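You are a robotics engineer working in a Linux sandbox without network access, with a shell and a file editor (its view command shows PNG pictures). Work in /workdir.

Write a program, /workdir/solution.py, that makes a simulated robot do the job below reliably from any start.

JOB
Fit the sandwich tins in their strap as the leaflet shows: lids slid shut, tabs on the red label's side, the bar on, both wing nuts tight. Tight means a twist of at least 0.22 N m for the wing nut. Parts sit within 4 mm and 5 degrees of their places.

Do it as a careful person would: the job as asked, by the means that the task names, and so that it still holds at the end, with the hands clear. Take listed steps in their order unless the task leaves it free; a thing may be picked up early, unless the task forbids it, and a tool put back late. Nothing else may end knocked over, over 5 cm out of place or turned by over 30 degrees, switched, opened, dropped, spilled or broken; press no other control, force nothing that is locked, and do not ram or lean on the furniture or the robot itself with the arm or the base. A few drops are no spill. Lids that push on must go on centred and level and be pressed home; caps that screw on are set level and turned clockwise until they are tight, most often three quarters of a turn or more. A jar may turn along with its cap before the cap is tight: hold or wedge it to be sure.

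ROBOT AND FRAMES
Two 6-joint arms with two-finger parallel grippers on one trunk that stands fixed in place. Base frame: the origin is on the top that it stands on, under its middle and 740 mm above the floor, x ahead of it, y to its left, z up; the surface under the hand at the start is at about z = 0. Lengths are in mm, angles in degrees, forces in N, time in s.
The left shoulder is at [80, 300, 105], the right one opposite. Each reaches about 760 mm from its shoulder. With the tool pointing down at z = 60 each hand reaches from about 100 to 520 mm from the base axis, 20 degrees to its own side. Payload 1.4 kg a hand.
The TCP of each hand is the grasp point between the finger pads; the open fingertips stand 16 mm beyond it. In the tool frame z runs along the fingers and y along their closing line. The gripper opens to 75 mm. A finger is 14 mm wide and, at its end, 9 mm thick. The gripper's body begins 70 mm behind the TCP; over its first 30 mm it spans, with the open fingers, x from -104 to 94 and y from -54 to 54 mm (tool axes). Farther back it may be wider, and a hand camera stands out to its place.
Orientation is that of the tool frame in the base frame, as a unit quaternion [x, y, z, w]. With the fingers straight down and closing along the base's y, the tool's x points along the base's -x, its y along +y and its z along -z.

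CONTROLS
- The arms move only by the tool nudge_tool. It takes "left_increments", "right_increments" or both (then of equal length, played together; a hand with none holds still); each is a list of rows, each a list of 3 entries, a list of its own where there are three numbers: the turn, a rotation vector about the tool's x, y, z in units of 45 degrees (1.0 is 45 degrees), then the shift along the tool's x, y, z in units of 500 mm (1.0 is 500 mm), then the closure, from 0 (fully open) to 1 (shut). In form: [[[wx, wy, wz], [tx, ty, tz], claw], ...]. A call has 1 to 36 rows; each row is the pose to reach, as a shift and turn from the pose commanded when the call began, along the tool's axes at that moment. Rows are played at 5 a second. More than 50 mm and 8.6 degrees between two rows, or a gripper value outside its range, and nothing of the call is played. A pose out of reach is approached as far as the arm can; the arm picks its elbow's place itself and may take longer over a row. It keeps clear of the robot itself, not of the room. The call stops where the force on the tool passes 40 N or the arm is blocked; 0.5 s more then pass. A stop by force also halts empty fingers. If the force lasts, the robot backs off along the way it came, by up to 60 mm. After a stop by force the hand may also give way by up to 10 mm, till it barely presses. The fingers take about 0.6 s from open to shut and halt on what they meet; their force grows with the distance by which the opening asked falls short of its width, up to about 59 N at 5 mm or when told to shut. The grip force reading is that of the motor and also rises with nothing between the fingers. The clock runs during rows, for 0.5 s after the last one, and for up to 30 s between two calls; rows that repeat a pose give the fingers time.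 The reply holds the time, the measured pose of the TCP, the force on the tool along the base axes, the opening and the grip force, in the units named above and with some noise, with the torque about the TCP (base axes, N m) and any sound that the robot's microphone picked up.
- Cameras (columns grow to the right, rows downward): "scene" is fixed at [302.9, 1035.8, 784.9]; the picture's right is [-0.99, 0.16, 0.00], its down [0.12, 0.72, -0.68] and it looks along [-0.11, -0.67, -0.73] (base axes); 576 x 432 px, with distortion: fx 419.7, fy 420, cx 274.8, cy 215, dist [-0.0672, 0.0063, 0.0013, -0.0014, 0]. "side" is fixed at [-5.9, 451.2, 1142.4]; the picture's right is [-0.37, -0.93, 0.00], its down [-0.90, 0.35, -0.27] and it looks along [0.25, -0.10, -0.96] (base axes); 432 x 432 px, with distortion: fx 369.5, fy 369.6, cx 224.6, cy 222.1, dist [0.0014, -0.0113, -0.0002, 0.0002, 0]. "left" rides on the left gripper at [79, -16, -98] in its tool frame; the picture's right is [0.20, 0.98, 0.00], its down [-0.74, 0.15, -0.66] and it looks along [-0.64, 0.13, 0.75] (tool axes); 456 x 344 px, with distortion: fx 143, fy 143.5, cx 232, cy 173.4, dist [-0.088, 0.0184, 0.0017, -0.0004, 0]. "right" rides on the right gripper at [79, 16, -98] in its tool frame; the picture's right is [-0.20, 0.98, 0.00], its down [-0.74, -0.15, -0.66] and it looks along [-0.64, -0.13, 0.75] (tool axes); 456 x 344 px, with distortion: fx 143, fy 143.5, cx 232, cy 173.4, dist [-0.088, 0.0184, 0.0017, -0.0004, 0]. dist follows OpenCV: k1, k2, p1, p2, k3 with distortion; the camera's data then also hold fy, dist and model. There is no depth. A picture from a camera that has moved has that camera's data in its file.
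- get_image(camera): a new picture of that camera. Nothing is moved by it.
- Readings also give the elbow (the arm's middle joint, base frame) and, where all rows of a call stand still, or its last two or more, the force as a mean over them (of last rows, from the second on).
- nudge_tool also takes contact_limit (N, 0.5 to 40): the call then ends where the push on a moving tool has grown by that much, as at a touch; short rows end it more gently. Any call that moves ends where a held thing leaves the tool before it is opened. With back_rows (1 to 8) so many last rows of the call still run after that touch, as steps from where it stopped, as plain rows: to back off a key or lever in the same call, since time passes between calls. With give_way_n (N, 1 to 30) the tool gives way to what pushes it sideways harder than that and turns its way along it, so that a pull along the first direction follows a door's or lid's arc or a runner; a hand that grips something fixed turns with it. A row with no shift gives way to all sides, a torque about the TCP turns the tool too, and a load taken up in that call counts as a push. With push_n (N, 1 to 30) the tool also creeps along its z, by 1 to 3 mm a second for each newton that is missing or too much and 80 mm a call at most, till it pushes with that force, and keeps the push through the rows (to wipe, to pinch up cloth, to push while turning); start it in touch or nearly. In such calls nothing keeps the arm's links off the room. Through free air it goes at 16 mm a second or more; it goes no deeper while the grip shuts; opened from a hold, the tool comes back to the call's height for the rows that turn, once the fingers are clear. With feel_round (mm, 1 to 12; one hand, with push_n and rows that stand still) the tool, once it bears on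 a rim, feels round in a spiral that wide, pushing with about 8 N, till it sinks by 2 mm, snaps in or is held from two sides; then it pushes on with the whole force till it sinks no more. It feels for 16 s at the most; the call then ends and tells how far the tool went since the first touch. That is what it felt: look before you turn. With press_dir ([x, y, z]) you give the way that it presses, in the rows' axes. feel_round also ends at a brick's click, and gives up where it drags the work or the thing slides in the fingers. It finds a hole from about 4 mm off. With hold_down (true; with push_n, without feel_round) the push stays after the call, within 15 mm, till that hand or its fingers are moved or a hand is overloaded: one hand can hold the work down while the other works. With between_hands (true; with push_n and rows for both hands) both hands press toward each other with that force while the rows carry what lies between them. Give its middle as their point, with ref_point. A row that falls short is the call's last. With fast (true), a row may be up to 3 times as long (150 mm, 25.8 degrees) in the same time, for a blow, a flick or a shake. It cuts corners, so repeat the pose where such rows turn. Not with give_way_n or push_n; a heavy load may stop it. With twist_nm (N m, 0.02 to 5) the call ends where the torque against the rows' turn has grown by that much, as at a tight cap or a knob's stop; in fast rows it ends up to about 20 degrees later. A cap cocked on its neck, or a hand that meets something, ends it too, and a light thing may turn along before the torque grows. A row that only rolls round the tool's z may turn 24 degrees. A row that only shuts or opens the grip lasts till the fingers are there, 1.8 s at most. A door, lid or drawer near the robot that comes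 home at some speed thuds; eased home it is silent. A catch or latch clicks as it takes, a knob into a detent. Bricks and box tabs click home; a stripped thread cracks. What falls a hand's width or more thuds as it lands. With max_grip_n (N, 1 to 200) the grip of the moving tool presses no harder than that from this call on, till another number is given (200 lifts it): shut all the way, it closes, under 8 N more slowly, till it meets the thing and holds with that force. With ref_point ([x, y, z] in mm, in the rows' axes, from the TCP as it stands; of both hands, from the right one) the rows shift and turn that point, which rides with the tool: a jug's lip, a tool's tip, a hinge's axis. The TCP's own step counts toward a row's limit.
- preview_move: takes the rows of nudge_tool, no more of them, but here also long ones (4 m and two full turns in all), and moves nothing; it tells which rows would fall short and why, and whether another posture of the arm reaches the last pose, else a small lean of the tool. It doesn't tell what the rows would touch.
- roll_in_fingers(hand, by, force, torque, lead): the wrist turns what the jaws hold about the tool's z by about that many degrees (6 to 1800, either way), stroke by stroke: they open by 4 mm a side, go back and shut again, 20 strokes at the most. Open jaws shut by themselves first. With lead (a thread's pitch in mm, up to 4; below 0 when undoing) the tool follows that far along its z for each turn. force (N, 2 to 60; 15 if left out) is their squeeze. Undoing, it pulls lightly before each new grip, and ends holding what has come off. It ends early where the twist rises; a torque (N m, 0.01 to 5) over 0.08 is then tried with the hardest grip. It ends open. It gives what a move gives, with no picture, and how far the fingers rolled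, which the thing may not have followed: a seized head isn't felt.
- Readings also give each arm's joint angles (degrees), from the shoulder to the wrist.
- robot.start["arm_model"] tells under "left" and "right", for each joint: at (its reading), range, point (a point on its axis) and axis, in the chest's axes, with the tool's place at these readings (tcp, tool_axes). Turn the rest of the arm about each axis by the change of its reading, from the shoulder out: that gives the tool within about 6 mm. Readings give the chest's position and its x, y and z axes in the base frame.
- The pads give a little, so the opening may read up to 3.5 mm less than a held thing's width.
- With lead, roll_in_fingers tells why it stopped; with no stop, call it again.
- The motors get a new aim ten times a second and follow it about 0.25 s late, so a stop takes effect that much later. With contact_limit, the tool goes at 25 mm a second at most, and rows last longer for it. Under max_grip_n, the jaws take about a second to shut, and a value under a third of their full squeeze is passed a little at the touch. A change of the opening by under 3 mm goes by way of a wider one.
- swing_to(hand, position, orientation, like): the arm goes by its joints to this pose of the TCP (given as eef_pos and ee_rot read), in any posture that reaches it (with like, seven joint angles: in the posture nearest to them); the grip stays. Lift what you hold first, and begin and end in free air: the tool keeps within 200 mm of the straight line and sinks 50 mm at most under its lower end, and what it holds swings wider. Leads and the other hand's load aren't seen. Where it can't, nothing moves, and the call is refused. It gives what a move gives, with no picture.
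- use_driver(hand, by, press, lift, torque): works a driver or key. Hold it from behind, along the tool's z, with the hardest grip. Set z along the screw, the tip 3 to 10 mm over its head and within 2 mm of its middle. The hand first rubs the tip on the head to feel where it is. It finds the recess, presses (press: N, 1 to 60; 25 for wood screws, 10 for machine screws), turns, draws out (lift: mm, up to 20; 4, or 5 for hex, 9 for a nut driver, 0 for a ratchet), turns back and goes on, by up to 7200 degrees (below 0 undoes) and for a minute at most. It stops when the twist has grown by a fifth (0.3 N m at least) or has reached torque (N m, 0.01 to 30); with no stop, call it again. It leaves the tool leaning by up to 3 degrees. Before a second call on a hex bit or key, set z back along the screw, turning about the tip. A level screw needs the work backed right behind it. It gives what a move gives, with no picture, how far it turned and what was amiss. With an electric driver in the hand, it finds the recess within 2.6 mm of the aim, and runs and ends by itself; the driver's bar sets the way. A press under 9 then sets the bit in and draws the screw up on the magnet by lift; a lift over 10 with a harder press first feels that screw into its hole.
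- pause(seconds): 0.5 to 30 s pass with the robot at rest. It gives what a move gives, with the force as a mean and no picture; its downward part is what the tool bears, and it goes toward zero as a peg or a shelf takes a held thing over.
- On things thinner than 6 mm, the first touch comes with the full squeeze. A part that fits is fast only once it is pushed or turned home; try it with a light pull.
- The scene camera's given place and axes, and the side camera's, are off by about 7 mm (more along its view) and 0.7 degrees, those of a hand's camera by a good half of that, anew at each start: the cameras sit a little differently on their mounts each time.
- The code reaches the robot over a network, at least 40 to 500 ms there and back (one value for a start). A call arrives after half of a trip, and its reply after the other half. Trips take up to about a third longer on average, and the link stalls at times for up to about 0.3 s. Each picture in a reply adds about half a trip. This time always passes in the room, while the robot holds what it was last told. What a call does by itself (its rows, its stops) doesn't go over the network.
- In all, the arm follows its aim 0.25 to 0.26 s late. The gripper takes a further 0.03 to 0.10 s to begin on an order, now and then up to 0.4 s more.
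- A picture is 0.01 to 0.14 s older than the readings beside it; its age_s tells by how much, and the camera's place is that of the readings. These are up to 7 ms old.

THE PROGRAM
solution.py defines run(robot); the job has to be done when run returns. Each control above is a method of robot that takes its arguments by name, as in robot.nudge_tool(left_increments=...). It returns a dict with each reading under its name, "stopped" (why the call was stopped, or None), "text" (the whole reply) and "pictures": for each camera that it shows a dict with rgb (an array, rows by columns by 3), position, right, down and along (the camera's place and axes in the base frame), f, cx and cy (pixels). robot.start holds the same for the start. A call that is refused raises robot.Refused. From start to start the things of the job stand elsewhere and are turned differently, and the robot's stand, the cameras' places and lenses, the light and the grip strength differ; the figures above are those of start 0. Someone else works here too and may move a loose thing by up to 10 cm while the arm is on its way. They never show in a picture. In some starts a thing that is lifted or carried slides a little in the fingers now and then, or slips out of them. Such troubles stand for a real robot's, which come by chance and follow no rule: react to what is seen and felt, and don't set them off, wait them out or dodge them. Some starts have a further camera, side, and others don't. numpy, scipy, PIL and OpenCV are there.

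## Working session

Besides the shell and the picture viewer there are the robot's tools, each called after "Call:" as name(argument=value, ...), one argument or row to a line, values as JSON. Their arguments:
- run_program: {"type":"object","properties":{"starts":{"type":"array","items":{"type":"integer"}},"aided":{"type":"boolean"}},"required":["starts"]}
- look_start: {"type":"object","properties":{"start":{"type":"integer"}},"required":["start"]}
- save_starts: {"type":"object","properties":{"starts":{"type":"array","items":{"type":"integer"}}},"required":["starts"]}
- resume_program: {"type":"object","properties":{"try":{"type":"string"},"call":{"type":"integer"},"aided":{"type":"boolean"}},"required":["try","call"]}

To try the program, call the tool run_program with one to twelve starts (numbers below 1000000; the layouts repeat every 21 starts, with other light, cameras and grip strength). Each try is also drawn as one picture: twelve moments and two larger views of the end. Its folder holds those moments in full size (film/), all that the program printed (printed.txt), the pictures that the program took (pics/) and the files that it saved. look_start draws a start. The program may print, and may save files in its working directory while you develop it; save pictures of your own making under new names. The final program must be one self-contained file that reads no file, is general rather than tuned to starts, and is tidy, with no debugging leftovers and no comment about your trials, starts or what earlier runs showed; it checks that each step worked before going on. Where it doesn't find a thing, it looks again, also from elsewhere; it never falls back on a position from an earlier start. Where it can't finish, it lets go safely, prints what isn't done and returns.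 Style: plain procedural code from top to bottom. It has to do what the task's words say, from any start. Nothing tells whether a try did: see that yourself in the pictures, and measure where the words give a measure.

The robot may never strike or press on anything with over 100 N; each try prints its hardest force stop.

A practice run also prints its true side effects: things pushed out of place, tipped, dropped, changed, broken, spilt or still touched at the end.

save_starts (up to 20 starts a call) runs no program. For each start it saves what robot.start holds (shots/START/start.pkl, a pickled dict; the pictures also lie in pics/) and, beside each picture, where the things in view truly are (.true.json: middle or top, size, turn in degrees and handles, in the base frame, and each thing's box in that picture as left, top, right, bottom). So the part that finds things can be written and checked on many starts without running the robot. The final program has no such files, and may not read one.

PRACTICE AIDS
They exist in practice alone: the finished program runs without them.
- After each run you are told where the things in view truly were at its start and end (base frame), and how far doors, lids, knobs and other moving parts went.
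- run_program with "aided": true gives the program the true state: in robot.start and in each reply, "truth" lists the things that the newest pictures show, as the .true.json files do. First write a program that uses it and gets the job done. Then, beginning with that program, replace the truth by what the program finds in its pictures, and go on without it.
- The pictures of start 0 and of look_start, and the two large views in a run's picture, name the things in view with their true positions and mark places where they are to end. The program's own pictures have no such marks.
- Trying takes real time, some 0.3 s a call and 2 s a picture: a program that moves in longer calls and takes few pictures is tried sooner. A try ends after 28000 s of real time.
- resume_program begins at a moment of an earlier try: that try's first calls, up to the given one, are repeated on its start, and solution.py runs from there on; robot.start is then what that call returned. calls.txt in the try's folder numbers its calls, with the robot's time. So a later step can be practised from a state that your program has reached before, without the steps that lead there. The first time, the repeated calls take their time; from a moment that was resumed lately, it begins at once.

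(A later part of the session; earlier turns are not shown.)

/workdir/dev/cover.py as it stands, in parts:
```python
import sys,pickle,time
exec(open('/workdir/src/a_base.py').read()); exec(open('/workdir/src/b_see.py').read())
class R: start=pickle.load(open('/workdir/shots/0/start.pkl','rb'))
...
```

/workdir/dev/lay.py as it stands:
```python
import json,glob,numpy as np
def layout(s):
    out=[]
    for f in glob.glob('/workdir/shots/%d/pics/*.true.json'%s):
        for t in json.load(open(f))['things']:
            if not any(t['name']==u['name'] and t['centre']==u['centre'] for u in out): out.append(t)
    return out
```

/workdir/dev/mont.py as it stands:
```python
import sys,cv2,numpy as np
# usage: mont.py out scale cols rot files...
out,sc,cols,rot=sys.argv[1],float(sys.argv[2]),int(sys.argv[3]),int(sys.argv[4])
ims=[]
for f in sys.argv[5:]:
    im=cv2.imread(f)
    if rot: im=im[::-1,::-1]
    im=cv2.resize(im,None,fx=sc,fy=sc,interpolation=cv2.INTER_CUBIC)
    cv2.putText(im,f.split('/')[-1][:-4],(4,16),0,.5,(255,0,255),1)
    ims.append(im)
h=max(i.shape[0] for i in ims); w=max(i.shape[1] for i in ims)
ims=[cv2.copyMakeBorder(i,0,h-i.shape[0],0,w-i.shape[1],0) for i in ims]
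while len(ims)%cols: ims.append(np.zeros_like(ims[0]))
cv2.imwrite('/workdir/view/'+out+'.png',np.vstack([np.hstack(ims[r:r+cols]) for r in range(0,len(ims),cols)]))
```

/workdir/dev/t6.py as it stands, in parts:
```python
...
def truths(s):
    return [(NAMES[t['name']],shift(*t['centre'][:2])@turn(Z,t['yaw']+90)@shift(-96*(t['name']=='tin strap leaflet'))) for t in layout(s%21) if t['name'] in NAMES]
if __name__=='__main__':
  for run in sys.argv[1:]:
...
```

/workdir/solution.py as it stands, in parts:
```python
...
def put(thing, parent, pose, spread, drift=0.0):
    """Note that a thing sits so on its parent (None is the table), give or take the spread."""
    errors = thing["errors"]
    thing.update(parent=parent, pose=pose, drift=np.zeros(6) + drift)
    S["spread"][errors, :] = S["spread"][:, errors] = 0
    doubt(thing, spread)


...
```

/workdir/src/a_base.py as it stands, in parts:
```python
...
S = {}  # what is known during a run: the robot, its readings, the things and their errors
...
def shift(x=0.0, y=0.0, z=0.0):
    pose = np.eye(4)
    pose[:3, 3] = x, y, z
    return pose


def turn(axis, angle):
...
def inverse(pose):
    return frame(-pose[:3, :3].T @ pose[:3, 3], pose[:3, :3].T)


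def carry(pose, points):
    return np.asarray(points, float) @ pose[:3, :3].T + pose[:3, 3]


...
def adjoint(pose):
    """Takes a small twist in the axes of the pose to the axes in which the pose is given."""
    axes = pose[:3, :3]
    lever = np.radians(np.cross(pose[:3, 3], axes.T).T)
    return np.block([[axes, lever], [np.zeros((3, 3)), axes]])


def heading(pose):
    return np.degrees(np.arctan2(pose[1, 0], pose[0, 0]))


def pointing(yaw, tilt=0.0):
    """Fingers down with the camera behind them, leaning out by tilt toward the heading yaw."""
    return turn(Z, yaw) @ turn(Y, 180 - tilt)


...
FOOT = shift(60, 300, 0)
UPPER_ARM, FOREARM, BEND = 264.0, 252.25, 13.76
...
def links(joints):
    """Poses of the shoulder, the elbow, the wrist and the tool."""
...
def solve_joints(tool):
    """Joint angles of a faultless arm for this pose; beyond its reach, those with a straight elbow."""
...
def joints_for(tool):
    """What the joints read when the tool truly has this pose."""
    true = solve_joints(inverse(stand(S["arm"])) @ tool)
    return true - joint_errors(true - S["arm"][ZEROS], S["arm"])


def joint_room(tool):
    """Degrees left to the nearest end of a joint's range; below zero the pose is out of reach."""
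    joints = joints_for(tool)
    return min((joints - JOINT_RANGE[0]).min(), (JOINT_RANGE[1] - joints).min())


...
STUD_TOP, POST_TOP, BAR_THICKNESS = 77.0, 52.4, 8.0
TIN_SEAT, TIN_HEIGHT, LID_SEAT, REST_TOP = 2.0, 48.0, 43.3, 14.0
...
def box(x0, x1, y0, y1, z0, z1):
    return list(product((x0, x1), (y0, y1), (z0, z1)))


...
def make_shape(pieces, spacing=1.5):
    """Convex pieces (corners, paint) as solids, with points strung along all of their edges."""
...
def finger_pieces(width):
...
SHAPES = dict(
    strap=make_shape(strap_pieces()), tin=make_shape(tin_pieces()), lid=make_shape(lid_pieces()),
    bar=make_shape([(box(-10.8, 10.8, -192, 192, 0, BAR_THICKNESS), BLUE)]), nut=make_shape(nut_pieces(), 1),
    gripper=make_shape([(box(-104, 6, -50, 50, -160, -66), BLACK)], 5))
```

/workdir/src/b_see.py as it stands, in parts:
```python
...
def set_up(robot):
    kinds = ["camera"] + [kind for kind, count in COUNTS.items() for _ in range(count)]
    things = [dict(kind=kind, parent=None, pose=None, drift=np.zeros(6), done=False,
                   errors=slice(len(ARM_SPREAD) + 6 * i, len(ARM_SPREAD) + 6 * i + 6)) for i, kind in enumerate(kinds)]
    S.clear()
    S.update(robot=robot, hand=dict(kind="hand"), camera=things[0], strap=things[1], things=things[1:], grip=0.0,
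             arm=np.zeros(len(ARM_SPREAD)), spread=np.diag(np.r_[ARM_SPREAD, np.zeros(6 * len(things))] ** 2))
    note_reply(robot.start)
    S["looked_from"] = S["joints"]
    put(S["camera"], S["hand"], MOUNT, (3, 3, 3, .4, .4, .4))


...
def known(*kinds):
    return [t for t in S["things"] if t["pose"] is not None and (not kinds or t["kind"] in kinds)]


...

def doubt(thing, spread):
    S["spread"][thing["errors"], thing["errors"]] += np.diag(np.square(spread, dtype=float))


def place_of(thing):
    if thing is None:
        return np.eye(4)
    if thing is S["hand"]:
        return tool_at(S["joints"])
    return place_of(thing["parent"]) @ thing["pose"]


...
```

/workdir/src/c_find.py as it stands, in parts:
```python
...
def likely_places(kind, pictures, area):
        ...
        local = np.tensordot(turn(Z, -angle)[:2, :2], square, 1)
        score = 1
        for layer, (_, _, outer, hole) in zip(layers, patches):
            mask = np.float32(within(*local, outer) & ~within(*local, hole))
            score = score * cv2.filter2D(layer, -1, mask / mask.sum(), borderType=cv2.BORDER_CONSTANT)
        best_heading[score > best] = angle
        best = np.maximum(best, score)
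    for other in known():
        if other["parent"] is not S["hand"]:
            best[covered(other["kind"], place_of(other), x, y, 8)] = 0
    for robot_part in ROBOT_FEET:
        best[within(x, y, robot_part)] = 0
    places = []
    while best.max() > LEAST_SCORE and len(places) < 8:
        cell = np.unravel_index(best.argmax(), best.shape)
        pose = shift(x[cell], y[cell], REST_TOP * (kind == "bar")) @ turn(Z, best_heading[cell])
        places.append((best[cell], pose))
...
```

```bash
cd /workdir && cat > src/d_room.py <<'E'


# ---------------------------------------------------------------- room to move

# What the hand must not touch, as boxes (x0, x1, y0, y1, z0, z1) in the axes of each thing.
BOXES = dict(
    strap=[(-54, 53, -192, 192, 0, 23)] + [(-r, r, y - r, y + r, 0, top)
                                           for y in STUDS for r, top in ((7, POST_TOP), (3, STUD_TOP))],
    tin=[(-50, 50, y, y + 6, 0, TIN_HEIGHT) for y in (-28, 22)] + [(x, x + 3, -24, 24, 0, TIN_HEIGHT) for x in (-50, 47)],
    lid=[(-52, 50, -30.5, 30.5, 0, 7.5), (-47, -20, -2, 2, 0, 25)],
    bar=[(-11, 11, -192, 192, 0, BAR_THICKNESS)],
    nut=[(-7.5, 7.5, -7.5, 7.5, 0, 8.4), (-2, 2, -17.5, 17.5, 0, 21)])
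LEAFLET_LEAN, LEAFLET_BOX = 22, (-10, 200, -225, 225, -100, 305)
REST_BOX = (-25, 25, -130, 130, -REST_TOP, 0)
ROBOT_BOXES = [(-75, 75, -75, 75, 0, 110), (-90, 50, -50, 50, 0, 600),  # the trunk
               (-20, 140, -380, -235, 0, 500), (100, 400, -460, -250, 130, 500),  # the parked right arm
               (10, 110, 190, 410, 0, 6)]  # the left arm's foot plate
TURRET_BOX, UPPER_ARM_BOX = (-45, 50, -45, 45, 0, 140), (-25, 25, -25, 25, 0, UPPER_ARM)

FINGER_PIECES = finger_pieces(1)[:4]
FINGER_POINTS = np.vstack([make_shape(FINGER_PIECES, 6)["points"]] + [corners for corners, _ in FINGER_PIECES])
HAND_BALLS = np.array([(x, y, -74, 16) for x in range(-92, 1, 15) for y in (-42, -21, 0, 21, 42)]  # the body
                      + [(-44, 0, z, 44) for z in (-110, -140, -170)]  # its motor
                      + [(79, -16, -102, 26), (55, -12, -120, 22), (25, -6, -130, 22)])  # the camera


def obstacles(without=None):
    """Poses and limits of the boxes of all that stands about."""
    boxes = [(np.eye(4), limits) for limits in ROBOT_BOXES] + [(pose, REST_BOX) for pose in S["rests"]]
    boxes += [(place_of(t) @ turn(Y, LEAFLET_LEAN), LEAFLET_BOX) for t in known("leaflet")]
    return boxes + [(place_of(t), limits) for t in known(*BOXES) for limits in BOXES[t["kind"]]
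                    if t is not without and t["parent"] is not S["hand"]]


def distances(points, boxes):
    """How far each point lies from the nearest box."""
    poses, limits = (np.array(part, float) for part in zip(*boxes))
    local = (points - poses[:, None, :3, 3]) @ poses[:, :3, :3]
    beyond = np.maximum(limits[:, None, 0::2] - local, local - limits[:, None, 1::2])
    return (np.linalg.norm(np.maximum(beyond, 0), axis=2) + np.minimum(beyond.max(2), 0)).min(0)


def body_points(kind):
    return SHAPES[kind]["points"][::5]


def clearance(tool, opening, boxes, load=None):
    """The smallest gap between the boxes and the hand, the wrist or the points of a load in the tool's axes.
    Only the fingers and the load may come down to the table."""
    joints = solve_joints(tool)
    shoulder, elbow, wrist, _ = links(joints)
    points = FINGER_POINTS + np.sign(FINGER_POINTS * (0, 1, 0)) * opening / 2
    points = carry(tool, points if load is None else np.vstack([points, load]))
    balls = np.vstack([np.c_[points, np.zeros(len(points))], np.c_[carry(tool, HAND_BALLS[:, :3]), HAND_BALLS[:, 3]]])
    own = [(FOOT @ turn(Z, -joints[0]), TURRET_BOX), (shoulder, UPPER_ARM_BOX)]
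    arm = np.vstack([carry(wrist, [(0, 0, 0), (0, 0, 74)]), carry(elbow, [(0, 0, z) for z in (0, 80, 160)])])
    return min((distances(balls[:, :3], boxes + own) - balls[:, 3]).min(), distances(arm, boxes).min() - 50,
               (balls[len(points):, 2] - balls[len(points):, 3]).min())


def awkwardness(tools, opening, boxes):
    """A cost for coming near the joints' limits or the boxes in any of these poses; infinite if too near."""
    room = min(joint_room(tool) for tool in tools)
    if room < 0:
        return np.inf
    gap = min(clearance(tool, opening, boxes) for tool in tools)
    return np.inf if gap < 1.5 else 2 * max(0, 8 - room) + 8 * max(0, 5 - gap)


# ---------------------------------------------------------------- ways to hold things

TILTS = (0, -10, 10, -20, 20, 30, 40, 50, 58)
TIP_GAP = 1.5  # between the fingertips and what a flat thing lies on


def tips_at(x, y, z, yaw, tilt):
    """The tool's pose when the lowest corner of its fingertips is z above this point."""
    corner = 6.6 * abs(np.sin(np.radians(tilt)))
    return shift(x, y, z + corner) @ pointing(yaw, tilt) @ shift(z=-16)


def grip(pose, width, cost, final=True):
    """A hold: the tool's pose on the thing and the width there. A final one serves to fit the thing."""
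    return dict(pose=pose, width=width, opening=min(width + 14, FULL_OPENING), cost=cost, final=final)


def tin_grips():
    grips = []
    for yaw, tilt in product((0, 180), TILTS):
        for x in (0, -15, -30):
            grips.append(grip(turn(Z, yaw) @ shift(x, 0, 44) @ pointing(0, tilt), 56, abs(tilt) - x))
        for side, y in ((-1, -12), (1, 12)):
            grips.append(grip(turn(Z, yaw) @ tips_at(-30, side * 25, 33, 0, tilt), 5, abs(tilt) + 70, False))
            grips.append(grip(turn(Z, yaw + 90) @ tips_at(-4, side * 48.5, 33, 0, tilt), 2, abs(tilt) + 70, False))
    return grips


def lid_grips():
    grips = []
    for tilt in TILTS:
        grips += [grip(tips_at(x, 0, TIP_GAP, 0, tilt), 61, abs(tilt) + abs(x - 15)) for x in (15, 0, -15, 30)]
        grips += [grip(tips_at(-x, 0, TIP_GAP, 180, tilt), 61, abs(tilt) + 20 - x, False) for x in (0, -30)]
        grips += [grip(tips_at(-33.5, 0, 11, yaw, tilt), width, abs(tilt) + 30, False)
                  for yaw, width in ((0, 3.8), (180, 3.8), (90, 27.4), (-90, 27.4))]
    return grips


def bar_grips():
    return [grip(tips_at(0, 0, TIP_GAP, yaw, tilt), 21.6, abs(tilt)) for yaw in (90, -90) for tilt in TILTS[:5]]


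def nut_grips():
    return [grip(tips_at(0, 0, height, yaw + flip, tilt), width, abs(tilt) + cost)
            for yaw, width, height, cost in ((90, 14.8, 2, 0), (0, 35, 7, 5))
            for flip in (0, 180) for tilt in (0, -10, 10, -20, 20, 30)]


FULL_OPENING = 75.0
GRIPS = dict(tin=tin_grips(), lid=lid_grips(), bar=bar_grips(), nut=nut_grips())
E
cd dev; cat > t9.py <<'E'
from t6 import *
def stage(s):
    class R: start=dict(left_eef_pos=[397,297,132],left_ee_rot=[0,1,0,0],left_grip_width=75)
    set_up(R); S['rests']=[]; T=truths(s)
    for t in S['things']:
        i=[k for k,_ in T].index(t['kind']); p=T.pop(i)[1]
        if t['kind']=='bar': p=p@shift(z=14); S['rests']=[p]
        put(t,None,p,np.zeros(6))
def rad(t): return np.hypot(*(place_of(t)[:2,3]-[60,300]))
if __name__=='__main__':
  for s in range(21):
    stage(s); line='%2d'%s; t0=time.time()
    for kind in('tin','lid','bar','nut'):
        for t in sorted(known(kind),key=rad):
            B=obstacles(); P=place_of(t)
            cs=[g['cost']+awkwardness([P@g['pose']],g['opening'],B) for g in GRIPS[kind]]
            i=int(np.argmin(cs)); line+=' %s%d:%s%s'%(kind[0],rad(t),'%d'%cs[i] if np.isfinite(cs[i]) else 'XXX','' if GRIPS[kind][i]['final'] else '*')
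            t['pose']=None
    print(line,'%.1f'%(time.time()-t0))
E
mv ../src/d_move.py ../src/e_move.py; OMP_NUM_THREADS=1 python t9.py
```

```text
 0 t295:0 t392:0 t414:0 t527:20 l357:0 l460:10 l481:10 l574:40 b373:28 n153:0 n168:0 2.9
 1 t322:0 t383:0 t451:9 t468:10 l333:0 l436:0 l472:0 l542:30 b380:28 n121:43 n143:5 3.3Traceback (most recent call last):
  File "/workdir/dev/t9.py", line 12, in <module>
    stage(s); line='%2d'%s; t0=time.time()
    ~~~~~^^^
  File "/workdir/dev/t9.py", line 6, in stage
    i=[k for k,_ in T].index(t['kind']); p=T.pop(i)[1]
ValueError: 'nut' is not in list
```

```bash
cd /workdir && python - <<'E'
p='src/d_room.py'; s=open(p).read()
s=s.replace("REST_BOX = (-25, 25, -130, 130, -REST_TOP, 0)","REST_BOXES = [(-22, 22, y - 20, y + 20, -REST_TOP, 0) for y in (-100, 100)]  # the blocks under the bar")
s=s.replace('[(pose, REST_BOX) for pose in S["rests"]]','list(product(S["rests"], REST_BOXES))')
open(p,'w').write(s)
p='dev/t9.py'; s=open(p).read()
s=s.replace("        i=[k for k,_ in T]","        if t['kind'] not in [k for k,_ in T]: continue\n        i=[k for k,_ in T]")
open(p,'w').write(s)
E
cd dev; OMP_NUM_THREADS=1 python t9.py
```

```text
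 0 t295:0 t392:0 t414:0 t527:20 l357:0 l460:10 l481:10 l574:40 b373:0 n153:0 n168:0 2.3
 1 t322:0 t383:0 t451:9 t468:10 l333:0 l436:0 l472:0 l542:30 b380:0 n121:43 n143:5 3.2
 2 t311:0 t365:0 t419:0 t530:20 l346:0 l423:0 l436:0 l574:30 b381:0 n222:20 2.8
 3 t326:0 t382:0 t475:10 t516:10 l346:0 l439:10 l449:0 l533:30* b372:0 n174:0 n183:20 3.1
 4 t320:0 t398:0 t418:10 t457:0 l349:0 l444:0 l451:0 l530:28 b374:0 n151:0 n186:0 3.2
 5 t293:0 t360:0 t397:0 t540:30 l362:0 l456:6 l492:0 l582:40 b372:0 n113:XXX n195:0 2.9
 6 t332:0 t403:0 t439:0 t497:18 l327:0 l436:0 l449:0 l553:61* b381:0 n153:3 n165:0 2.8
 7 t324:0 t369:0 t454:20 t525:30 l337:0 l412:0 l433:0 l488:10 b368:0 n166:0 n206:5 3.2
 8 t306:0 t407:0 t412:0 t539:30 l343:0 l468:0 l525:20 l545:40* b390:0 n157:5 n261:0 2.8
 9 t304:0 t411:0 t433:0 t527:20 l314:0 l383:0 l447:0 l536:30 b385:0 n146:0 n238:0 2.5
10 t290:0 t364:0 t410:0 t531:40 l324:0 l439:0 l461:6 l544:30 b362:0 n130:5 n160:0 2.4
11 t463:0 t574:50 t605:58 t721:XXX l256:10 l362:XXX l393:0 l543:30 b476:0 n147:0 n359:0 1.7
12 t285:0 t370:0 t415:0 t542:30 l339:0 l433:0 l435:0 l598:53 b366:0 n130:25 n216:15 2.2
13 t525:90* t529:14 t667:93 t668:XXX l280:0 l352:20 l442:10 l515:40 b456:0 n187:0 n443:0 1.2
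14 t265:0 t388:0 t391:0 t523:20 l336:0 l429:0 l487:10 l582:71* b368:0 n120:20 n148:0 2.5
15 t509:20 t618:XXX t631:65 t728:XXX l302:0 l347:32 l464:10 l494:10 b482:1 n205:0 n279:0 1.3
16 t271:0 t379:0 t421:0 t563:30 l341:0 l419:0 l435:0 l530:20 b380:0 n182:0 n212:0 2.8
17 t307:0 t384:0 t412:0 t575:50 l333:0 l464:0 l502:20 l585:40 b365:0 n165:15 n216:0 2.9
18 t277:0 t406:0 t412:0 t539:21 l353:0 l451:0 l513:26 l565:40 b381:0 n126:37 n162:0 2.7
19 t285:0 t367:0 t406:0 t476:10 l345:0 l460:0 l507:26 l593:40 b345:0 n125:5 n190:0 2.3
20 t310:0 t401:0 t438:10 t488:10 l332:0 l432:0 l452:1 l550:40* b343:0 n133:5 n209:19 2.7
```

```bash
cd /workdir/dev; cat > t10.py <<'E'
from t9 import *
for s,kind,r in((5,'nut',113),(11,'lid',362),(11,'tin',721),(13,'tin',668),(15,'tin',618),(15,'tin',728)):
    stage(s); t=min(known(kind),key=lambda t:abs(rad(t)-r-.5))
    for o in known(kind):
        if rad(o)<rad(t): o['pose']=None
    B=obstacles(); P=place_of(t); print(s,kind,r,P[:2,3],heading(P))
    rows=[]
    for g in GRIPS[kind]:
        T=P@g['pose']; rows.append((joint_room(T),clearance(T,g['opening'],B),g['width'],g['pose'][:3,3],np.degrees(np.arcsin(np.hypot(*T[:2,2]))),joints_for(T).round()))
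    for r in sorted(rows,key=lambda r:-min(r[0],r[1]))[:4]: print('   %.0f %.0f'%r[:2],r[2],r[3],'%.0f'%r[4],r[5])
E
OMP_NUM_THREADS=1 python t10.py; cd ..; python dev/mont.py 2>/dev/null; python - <<'E'
import cv2,numpy as np
ims=[cv2.resize(cv2.imread(f'/workdir/shots/{s}/pics/'+[f for f in sorted(__import__("os").listdir(f'/workdir/shots/{s}/pics')) if f.endswith('scene.png')][0]),None,fx=1.3,fy=1.3,interpolation=cv2.INTER_CUBIC) for s in (5,11,13,15)]
h=min(i.shape[0] for i in ims); w=min(i.shape[1] for i in ims); ims=[i[:h,:w] for i in ims]
cv2.imwrite('view/a.png',np.vstack([np.hstack(ims[:2]),np.hstack(ims[2:])]))
E
```

```text
5 nut 113 [112. 401.] 11.0
   27 -2 14.8 [-0. -0. 18.] 0 [-73. -24. 148.  56.  90.  28.]
   26 -3 14.8 [ 0.    5.47 19.29] 20 [-81.  -0. 137.  62.  83.  19.]
   30 -3 14.8 [ 0.    2.78 18.9 ] 10 [-78. -12. 143.  58.  86.  23.]
   21 -5 35 [-5.47  0.   24.29] 20 [-72. -43. 154.  60.  73. -60.]
11 lid 362 [ 99. -60.] -50.0
   -1 -1 61 [20.47  0.   18.79] 20 [76. 55. 54. 89. 81. 24.]
   -6 7 61 [35.47  0.   18.79] 20 [75. 61. 44. 94. 82. 24.]
   11 -7 61 [32.78  0.   18.4 ] 10 [76. 48. 64. 77. 86. 26.]
   3 -11 61 [ 5.47  0.   18.79] 20 [76. 51. 62. 85. 81. 25.]
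11 tin 721 [781. 335.] -25.000000000000004
   18 -1 5 [-43.57 -25.    47.08] 58 [ -8.  65.  40.  23.  62. -19.]
   -8 7 56 [ 0.  0. 44.] 0 [ -1.  76.  14.  90.  90. -26.]
   -8 7 56 [-15.   0.  44.] 0 [ -2.  76.  14.  90.  90. -27.]
   -8 7 56 [-30.   0.  44.] 0 [ -2.  76.  14.  90.  90. -27.]
13 tin 668 [708. 465.] -64.0
   30 -0 2 [-48.5  -16.26  48.34] 50 [-17.  56.  52.  23.  97.   6.]
   6 -0 2 [ 48.5  -16.26  48.34] 50 [ -7.  68.  28.  36. 104.  12.]
   47 -1 2 [-48.5  -17.57  47.08] 58 [-16.  49.  69.   4.  98.   5.]
   34 -1 2 [ 48.5  -17.57  47.08] 58 [ -6.  56.  56.  11. 106.  11.]
15 tin 618 [652. 480.] -54.0
   34 1 2 [-48.5  -14.28  49.5 ] 40 [-19.  50.  56.  35. 101.  13.]
   55 -0 2 [-48.5  -16.26  48.34] 50 [-18.  41.  77.  13. 104.  12.]
   67 -1 2 [-48.5  -17.57  47.08] 58 [-17.  38.  89.  -4. 106.  10.]
   36 -7 2 [ 48.5  -16.26  48.34] 50 [ -8.  52.  58.  23. 111.  19.]
15 tin 728 [787. 341.] -33.0
   -8 7 56 [ 0.  0. 44.] 0 [ -1.  76.  14.  90.  90. -34.]
   -8 7 56 [-15.   0.  44.] 0 [ -2.  76.  14.  90.  90. -35.]
   -8 7 56 [-30.   0.  44.] 0 [ -3.  76.  14.  90.  90. -36.]
   -8 7 5 [-30. -25.  49.] 0 [ -1.  75.  14.  91.  90. -34.]
```

View /workdir/view/a.png

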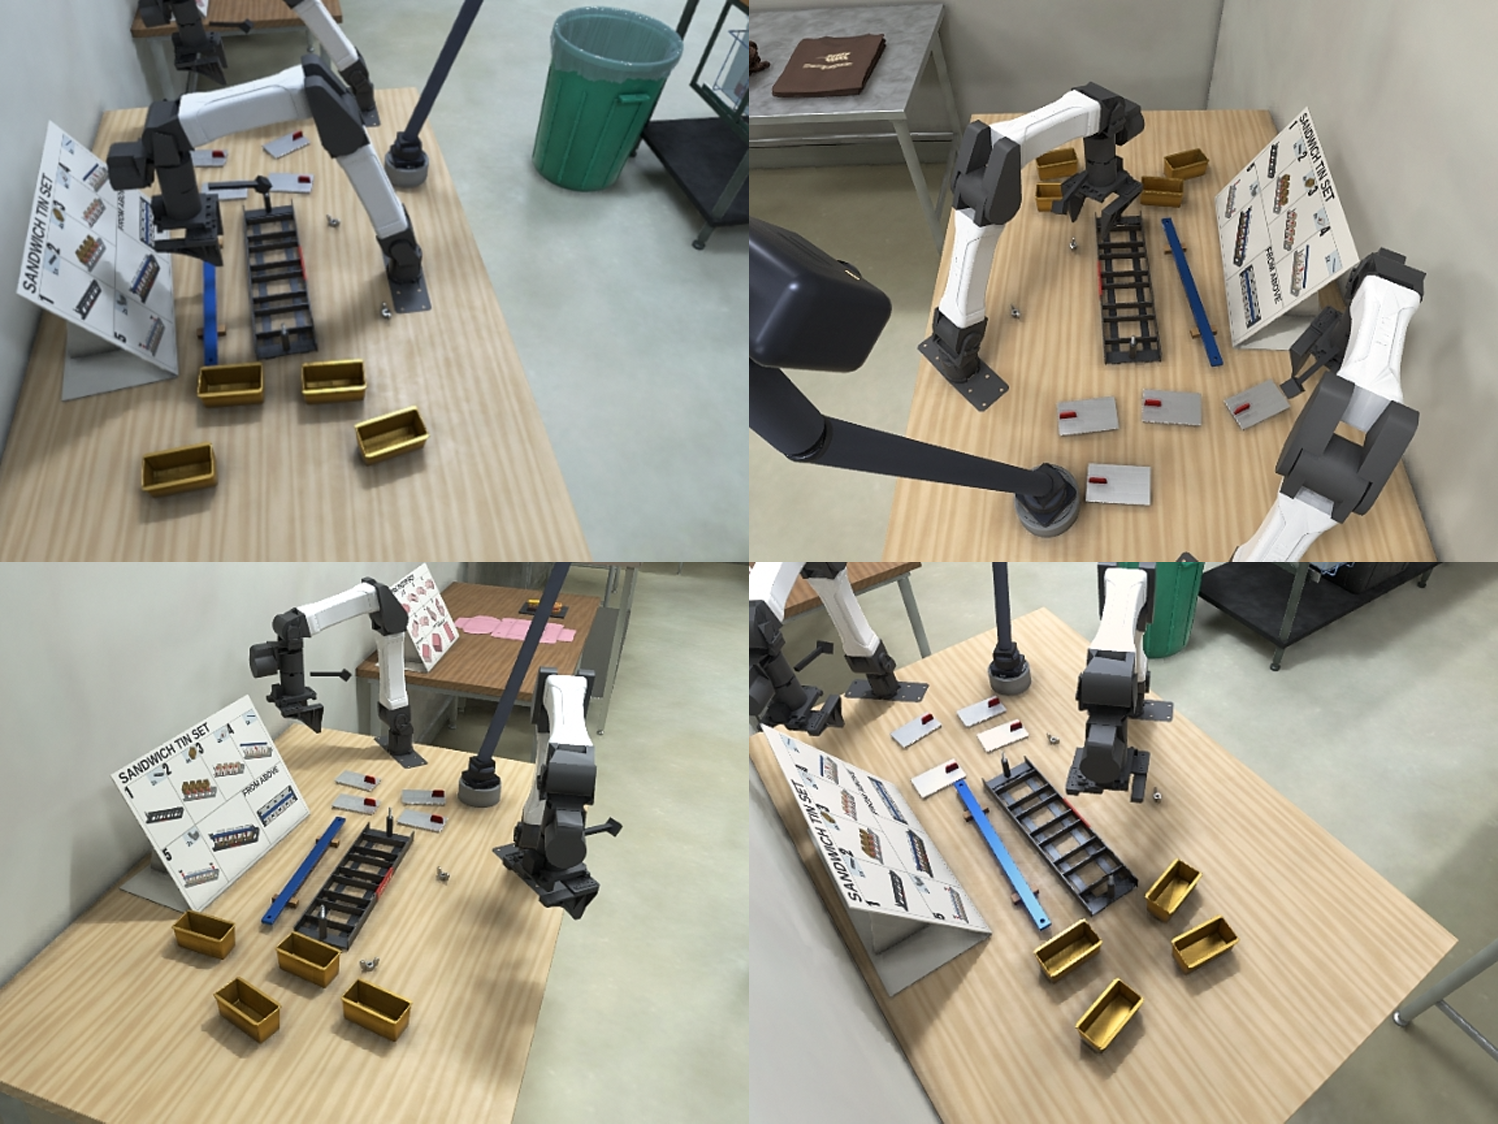

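```bash
cd /workdir; grep -h " go " runs/010_start{0,3,12,15}/printed.txt | head -20; sed -n 1,22p runs/010_start3/printed.txt; cat dev/t3.py dev/t5.py
```

```text
#28 go [-0.52  2.83 -2.85 -0.16 -0.11 -0.18]
#36 go [-0.54  1.62  0.39  0.04 -0.2   0.32]
#44 go [ 0.79  0.24 -2.19  0.02 -0.22 -0.1 ]
#52 go [ 0.07  0.45  4.47 -0.06 -0.32  0.65]
#60 go [ 1.26  1.03 -0.44 -0.14 -0.02 -0.39]
#28 go [ 0.54  1.16 -0.67 -0.19 -0.09  0.5 ]
#36 go [-2.77 -2.35  0.76  0.62 -0.34 -0.1 ]
#44 go [-1.22  0.86  0.99 -0.14 -0.11 -0.38]
#52 go [-1.64  0.05 -0.04 -0.05 -0.38  0.19]
#60 go [ 0.78  0.74  0.1  -0.12 -0.01  0.49]
#28 go [ 0.42 -0.99 -1.21  0.12 -0.07  0.07]
#36 go [ 1.87 -2.22  0.38  0.21  0.55 -0.18]
#44 go [-1.09 -0.06  1.27 -0.09 -0.42 -0.37]
#52 go [-1.55  0.51  0.13 -0.06 -0.38 -0.11]
#60 go [ 0.37 -0.71  1.67 -0.32 -0.09  0.6 ]
#28 go [-0.55  0.05 -1.39 -0.17  0.07  0.37]
#36 go [-0.41  0.19 -0.91 -0.14 -0.28 -0.35]
#44 go [-0.93 -0.8   2.1   0.41  0.34  0.41]
#52 go [-0.59  0.79  1.05 -0.38 -0.03  0.3 ]
#60 go [ 0.23  0.26  0.44  0.2  -0.37  0.35]
#2 [283.9, -360.4, 189.8]
#28 go [ 0.54  1.16 -0.67 -0.19 -0.09  0.5 ]
#29   fix [ 0.27 -0.15  0.42  0.13 -0.11  0.11]
#30   fix [ 0.19 -0.25  0.45  0.13 -0.11  0.11]
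#31   fix [-0.87 -0.45 -0.22  0.11 -0.24 -0.11]
#32   down [-0.05  0.2  -1.33 -0.2   0.42 -0.46] [1.2, -1.1, 0.7]
#33   down [ 0.17  0.43  1.07 -0.06  0.21 -0.35] [1.0, -0.2, 0.8]
#34   down [ 1.   -0.18 -0.46 -0.01  0.    0.01] [0.9, -0.3, 0.2]
#35   down [-0.23 -0.36 -0.06 -0.11 -0.24  0.03] [0.4, -0.2, 0.3]
#36 go [-2.77 -2.35  0.76  0.62 -0.34 -0.1 ]
#37   fix [-0.11 -0.07  0.4  -0.14 -0.04  0.25]
#38   fix [ 0.15  0.94 -0.24 -0.19  0.18  0.14]
#39   fix [ 1.1   0.62  0.03 -0.22  0.29  0.14]
#40   down [ 0.18  0.62 -0.43  0.03  0.23 -0.09] [0.1, 0.1, 0.0]
#41   down [ 0.16 -0.27 -0.51  0.13 -0.21  0.14] [0.9, 0.0, 0.3]
#42   down [ 0.23  0.54 -0.23  0.1  -0.11 -0.22] [-0.6, -1.4, 1.2]
#43   down [ 0.06 -0.21  0.19 -0.04 -0.02 -0.09] [0.7, 0.8, 1.0]
#44 go [-1.22  0.86  0.99 -0.14 -0.11 -0.38]
#45   fix [-0.3  -0.08  0.03  0.03 -0.08  0.13]
#46   fix [ 0.11 -0.78  0.05  0.09  0.02  0.23]
#47   fix [ 0.81  0.12  0.05  0.19 -0.03  0.12]
#48   down [ 0.   -0.35 -0.92 -0.16  0.28  0.25] [0.6, 0.2, 0.2]
from lib import *
runs=[]
for run in sorted(os.path.basename(d) for d in glob.glob('../runs/010_*')):
    C=load(run); cmd=read_pose(C[0][2]); L=[(solve_joints(cmd),)*2]
    for name,kw,r,st in C[1:]:
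        if name!='nudge_tool' or 'left_increments' not in kw: continue
        row=kw['left_increments'][-1]; cmd=cmd@twist(np.r_[np.array(row[1])*500,np.array(row[0])*45])
        L.append((solve_joints(cmd),solve_joints(read_pose(r))))
    runs.append(L)
F=np.array([.1,.17,.12,.27,.24,.34])
def test(fs,w,gain):
    f=F*fs; E=[]
    for L in runs:
        way=np.zeros(6); b=np.zeros(6); last=L[0][1]
        for k,(c,r) in enumerate(L[1:]):
            # target t with t+f*way(t)+b=c
            t=c-b
            t=last+(c-b-f*way-last)/(1+f/w); nw=np.clip(way+(t-last)/w,-1,1); t=c-b-f*nw
            way=nw; b=b+gain*(t-r); 
            if k>=len(L)-41: E.append(step_between(links(t)[3],links(r)[3]))
            last=r if gain==1 else t+gain*(r-t)
    E=np.array(E).reshape(-1,8,6); return np.sqrt((E[:,:,:3]**2).mean((0,2))),np.sqrt((E**2).mean((0,1)))
for fs,w,g in[(0,1,1),(0,1,.6),(0,1,.3),(1,.25,.6),(1,.25,.3),(1,.25,.15),(1,.1,.3),(1,.5,.3),(1.3,.25,.3),(.7,.25,.3),(1,.5,.5),(1,1,.3)]: print(fs,w,g,*test(fs,w,g))
from lib import *
ims=[]
for run in sorted(os.path.basename(d) for d in glob.glob('../runs/010_*')):
    C=load(run); idx=[i for i,c in enumerate(C) if c[0]=='get_image'][3:13]
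    A=np.array([cv2.GaussianBlur(rgb(C,run,i).astype(np.float32),(0,0),.7) for i in idx]); L=np.log(A+8)
    u=(L[...,0]-L[...,1]); v=(L[...,2]-L[...,1])
    hand=np.median(u[:,310:340,200:250]),np.median(v[:,310:340,200:250])
    wood=np.median(u[:,:120]),np.median(v[:,:120]),np.median(A[:,:120,:,1])
    print(run,np.array(hand),np.array(wood))
    H=np.histogram2d(v[:,:200].ravel(),u[:,:200].ravel(),(220,300),((-1.4,.8),(-1.2,1.8)))[0]
    im=cv2.applyColorMap(np.uint8(np.log1p(H)/np.log1p(H.max())*255),cv2.COLORMAP_JET); cv2.line(im,(120,0),(120,220),(255,255,255)); cv2.line(im,(0,140),(300,140),(255,255,255)); ims.append(im)
    ims.append(cv2.resize(A[1][::-1,::-1,::-1].astype(np.uint8),(300,220),interpolation=cv2.INTER_AREA))
mont(ims,6)
```

```bash
cd /workdir && python - <<'E'
p='src/b_see.py'; s=open(p).read()
s=s.replace('''def doubt(thing, spread):
    S["spread"][thing["errors"], thing["errors"]] += np.diag(np.square(spread, dtype=float))
''','''def doubt(thing, spread):
    """Widen a thing's spread; it is given in the thing's own axes or, if it is held, in the tool's."""
    axes = adjoint(inverse(thing["pose"])) if is_held(thing) else np.eye(6)
    S["spread"][thing["errors"], thing["errors"]] += axes @ np.diag(np.square(spread, dtype=float)) @ axes.T


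def is_held(thing):
    return thing["parent"] is S["hand"] and thing is not S["camera"]
''')
s=s.replace('''    S["looked_from"] = S["joints"]
    put(S["camera"]''','''    S.update(looked_from=S["joints"], aim=S["joints"], way=np.zeros(6), rests=[])
    put(S["camera"]''')
s=s.replace('drift=np.zeros(6), done=False,','drift=np.zeros(6), fit=None, done=False,')
open(p,'w').write(s)
p='src/c_find.py'; s=open(p).read()
s=s.replace('if other["parent"] is not S["hand"]:','if not is_held(other):')
open(p,'w').write(s)
p='src/d_room.py'; s=open(p).read()
i=s.index('ROBOT_BOXES = '); j=s.index('TURRET_BOX,')
s=s[:i]+'''ROBOT_BOXES = [(turn(Z, angle), (-55, 55, -23, 23, 0, 130)) for angle in (0, 45, 90, 135)]  # the trunk's foot
ROBOT_BOXES += [(np.eye(4), limits) for limits in (
    (-200, 35, -35, 35, 130, 600),  # the trunk
    (0, 130, -370, -240, 0, 500), (100, 400, -460, -260, 130, 500),  # the parked right arm
    (24, 96, 200, 400, 0, 5), (24, 96, -400, -200, 0, 5))]  # the arms' foot plates
'''+s[j:]
s=s.replace("[(np.eye(4), limits) for limits in ROBOT_BOXES] + list","ROBOT_BOXES + list")
s=s.replace('t["parent"] is not S["hand"]]','not is_held(t)]')
i=s.index('def grip(pose')
s=s[:i]+'''def grip(pose, width, cost, final=True):
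    """A hold: the tool's pose on the thing before and after the fingers shut, and the width between them.
    A final one serves to fit the thing; the others only to move it to a better place."""
    return dict(pose=pose, held=pose, width=width, opening=min(max(width + 14, 24), FULL_OPENING), cost=cost, final=final)


def both_ways(grips):
    """These grips from either end of a thing that looks the same from both."""
    return grips + [dict(hold, pose=turn(Z, 180) @ hold["pose"]) for hold in grips]


def tin_grips():
    grips = [grip(shift(x, 0, 44) @ pointing(0, tilt), 56, abs(tilt) - x) for x in (0, -15, -30) for tilt in TILTS]
    for side, tilt, skew in product((-1, 1), TILTS, (0, -10, 10, -20, 20)):
        for x, y, yaw, width in ((-25, side * 25, 0, 5), (-48.5, side * 4, side * 90, 2)):
            pinch = grip(tips_at(x, y, 37, yaw, tilt), width, 70 + abs(tilt) + abs(skew), False)
            grips.append(dict(pinch, pose=tips_at(x, y, 37, yaw + skew, tilt)))
    return both_ways(grips)


def lid_grips():
    grips = []
    for tilt in TILTS:
        grips += [grip(tips_at(x, 0, TIP_GAP, 0, tilt), 61, abs(tilt) + abs(x - 15)) for x in (15, 0, -15, 30)]
        grips += [grip(tips_at(x, 0, TIP_GAP, 180, tilt), 61, abs(tilt) + 20 + x, False) for x in (0, 30)]
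        grips += [grip(tips_at(-33.5, 0, 11, yaw, tilt), width, abs(tilt) + 30, False)
                  for yaw, width in ((0, 3.8), (180, 3.8), (90, 27.4), (-90, 27.4))]
    return grips


def bar_grips():
    return both_ways([grip(tips_at(0, 0, TIP_GAP, yaw, tilt), 21.6, abs(tilt)) for yaw in (90, -90) for tilt in TILTS[:5]])


def nut_grips():
    grips = []
    for tilt in TILTS[:6]:
        grips += [grip(tips_at(0, 0, 2, yaw, tilt), 14.8, abs(tilt) + abs(yaw - 90)) for yaw in (90, 80, 100)]
        grips.append(grip(tips_at(0, 0, 7, 0, tilt), 35, abs(tilt) + 5))
    return both_ways(grips)


GRIPS = dict(tin=tin_grips(), lid=lid_grips(), bar=bar_grips(), nut=nut_grips())
'''
s=s.replace("TILTS = (0","FULL_OPENING = 75.0\nTILTS = (0")
open(p,'w').write(s)
E
cd dev; OMP_NUM_THREADS=1 python t10.py
```

```text
5 nut 113 [112. 401.] 11.0
   26 1 14.8 [ 0.95  5.39 19.29] 20 [-76.   1. 136.  62.  85.  14.]
   26 -1 14.8 [ 0.    5.47 19.29] 20 [-81.  -0. 137.  62.  83.  19.]
   30 -1 14.8 [ 0.    2.78 18.9 ] 10 [-78. -12. 143.  58.  86.  23.]
   27 -1 14.8 [-0. -0. 18.] 0 [-73. -24. 148.  56.  90.  28.]
11 lid 362 [ 99. -60.] -50.0
   11 3 61 [32.78  0.   18.4 ] 10 [76. 48. 64. 77. 86. 26.]
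   7 3 27.4 [-33.5    5.47  28.29] 20 [ 70.   8. 125.  40.  71. 111.]
   3 -1 61 [ 5.47  0.   18.79] 20 [76. 51. 62. 85. 81. 25.]
   -1 7 61 [20.47  0.   18.79] 20 [76. 55. 54. 89. 81. 24.]
11 tin 721 [781. 335.] -25.000000000000004
   4 3 5 [-37.75  20.36  51.08] 58 [-8. 72. 26. 25. 79. -7.]
   12 2 5 [-38.57 -25.    51.08] 58 [ -8.  67.  34.  26.  63. -19.]
   25 0 5 [-38.36 -27.36  51.08] 58 [ -6.  61.  47.  16.  72. -11.]
   30 -2 5 [-37.75 -29.64  51.08] 58 [-4. 58. 52. 12. 83. -5.]
13 tin 668 [708. 465.] -64.0
   17 7 2 [-46.37  -8.07  52.34] 50 [-15.  62.  39.  31. 106.  14.]
   23 6 2 [-48.5   -8.26  52.34] 50 [-17.  59.  45.  26.  97.   6.]
   24 4 2 [-50.63  -8.07  52.34] 50 [-19.  58.  46.  25.  88.  -2.]
   39 4 2 [-46.14  -9.36  51.08] 58 [-14.  53.  61.  10. 108.  12.]
15 tin 618 [652. 480.] -54.0
   29 9 2 [-48.5   -6.28  53.5 ] 40 [-19.  53.  51.  38. 101.  13.]
   23 9 2 [-46.71  -6.13  53.5 ] 40 [-18.  56.  45.  43. 108.  22.]
   47 7 2 [-46.37  -8.07  52.34] 50 [-16.  45.  69.  20. 112.  20.]
   37 7 2 [46.37 -8.07 52.34] 50 [-10.  51.  59.  21. 102.  10.]
15 tin 728 [787. 341.] -33.0
   8 0 5 [-38.36 -27.36  51.08] 58 [ -8.  69.  30.  27.  64. -18.]
   21 -1 5 [-37.75 -29.64  51.08] 58 [ -6.  63.  43.  18.  74. -11.]
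   -8 7 56 [ 0.  0. 44.] 0 [ -1.  76.  14.  90.  90. -34.]
   -8 7 56 [ 0.  0. 44.] 10 [ -3.  75.  14.  83.  84. -35.]
```

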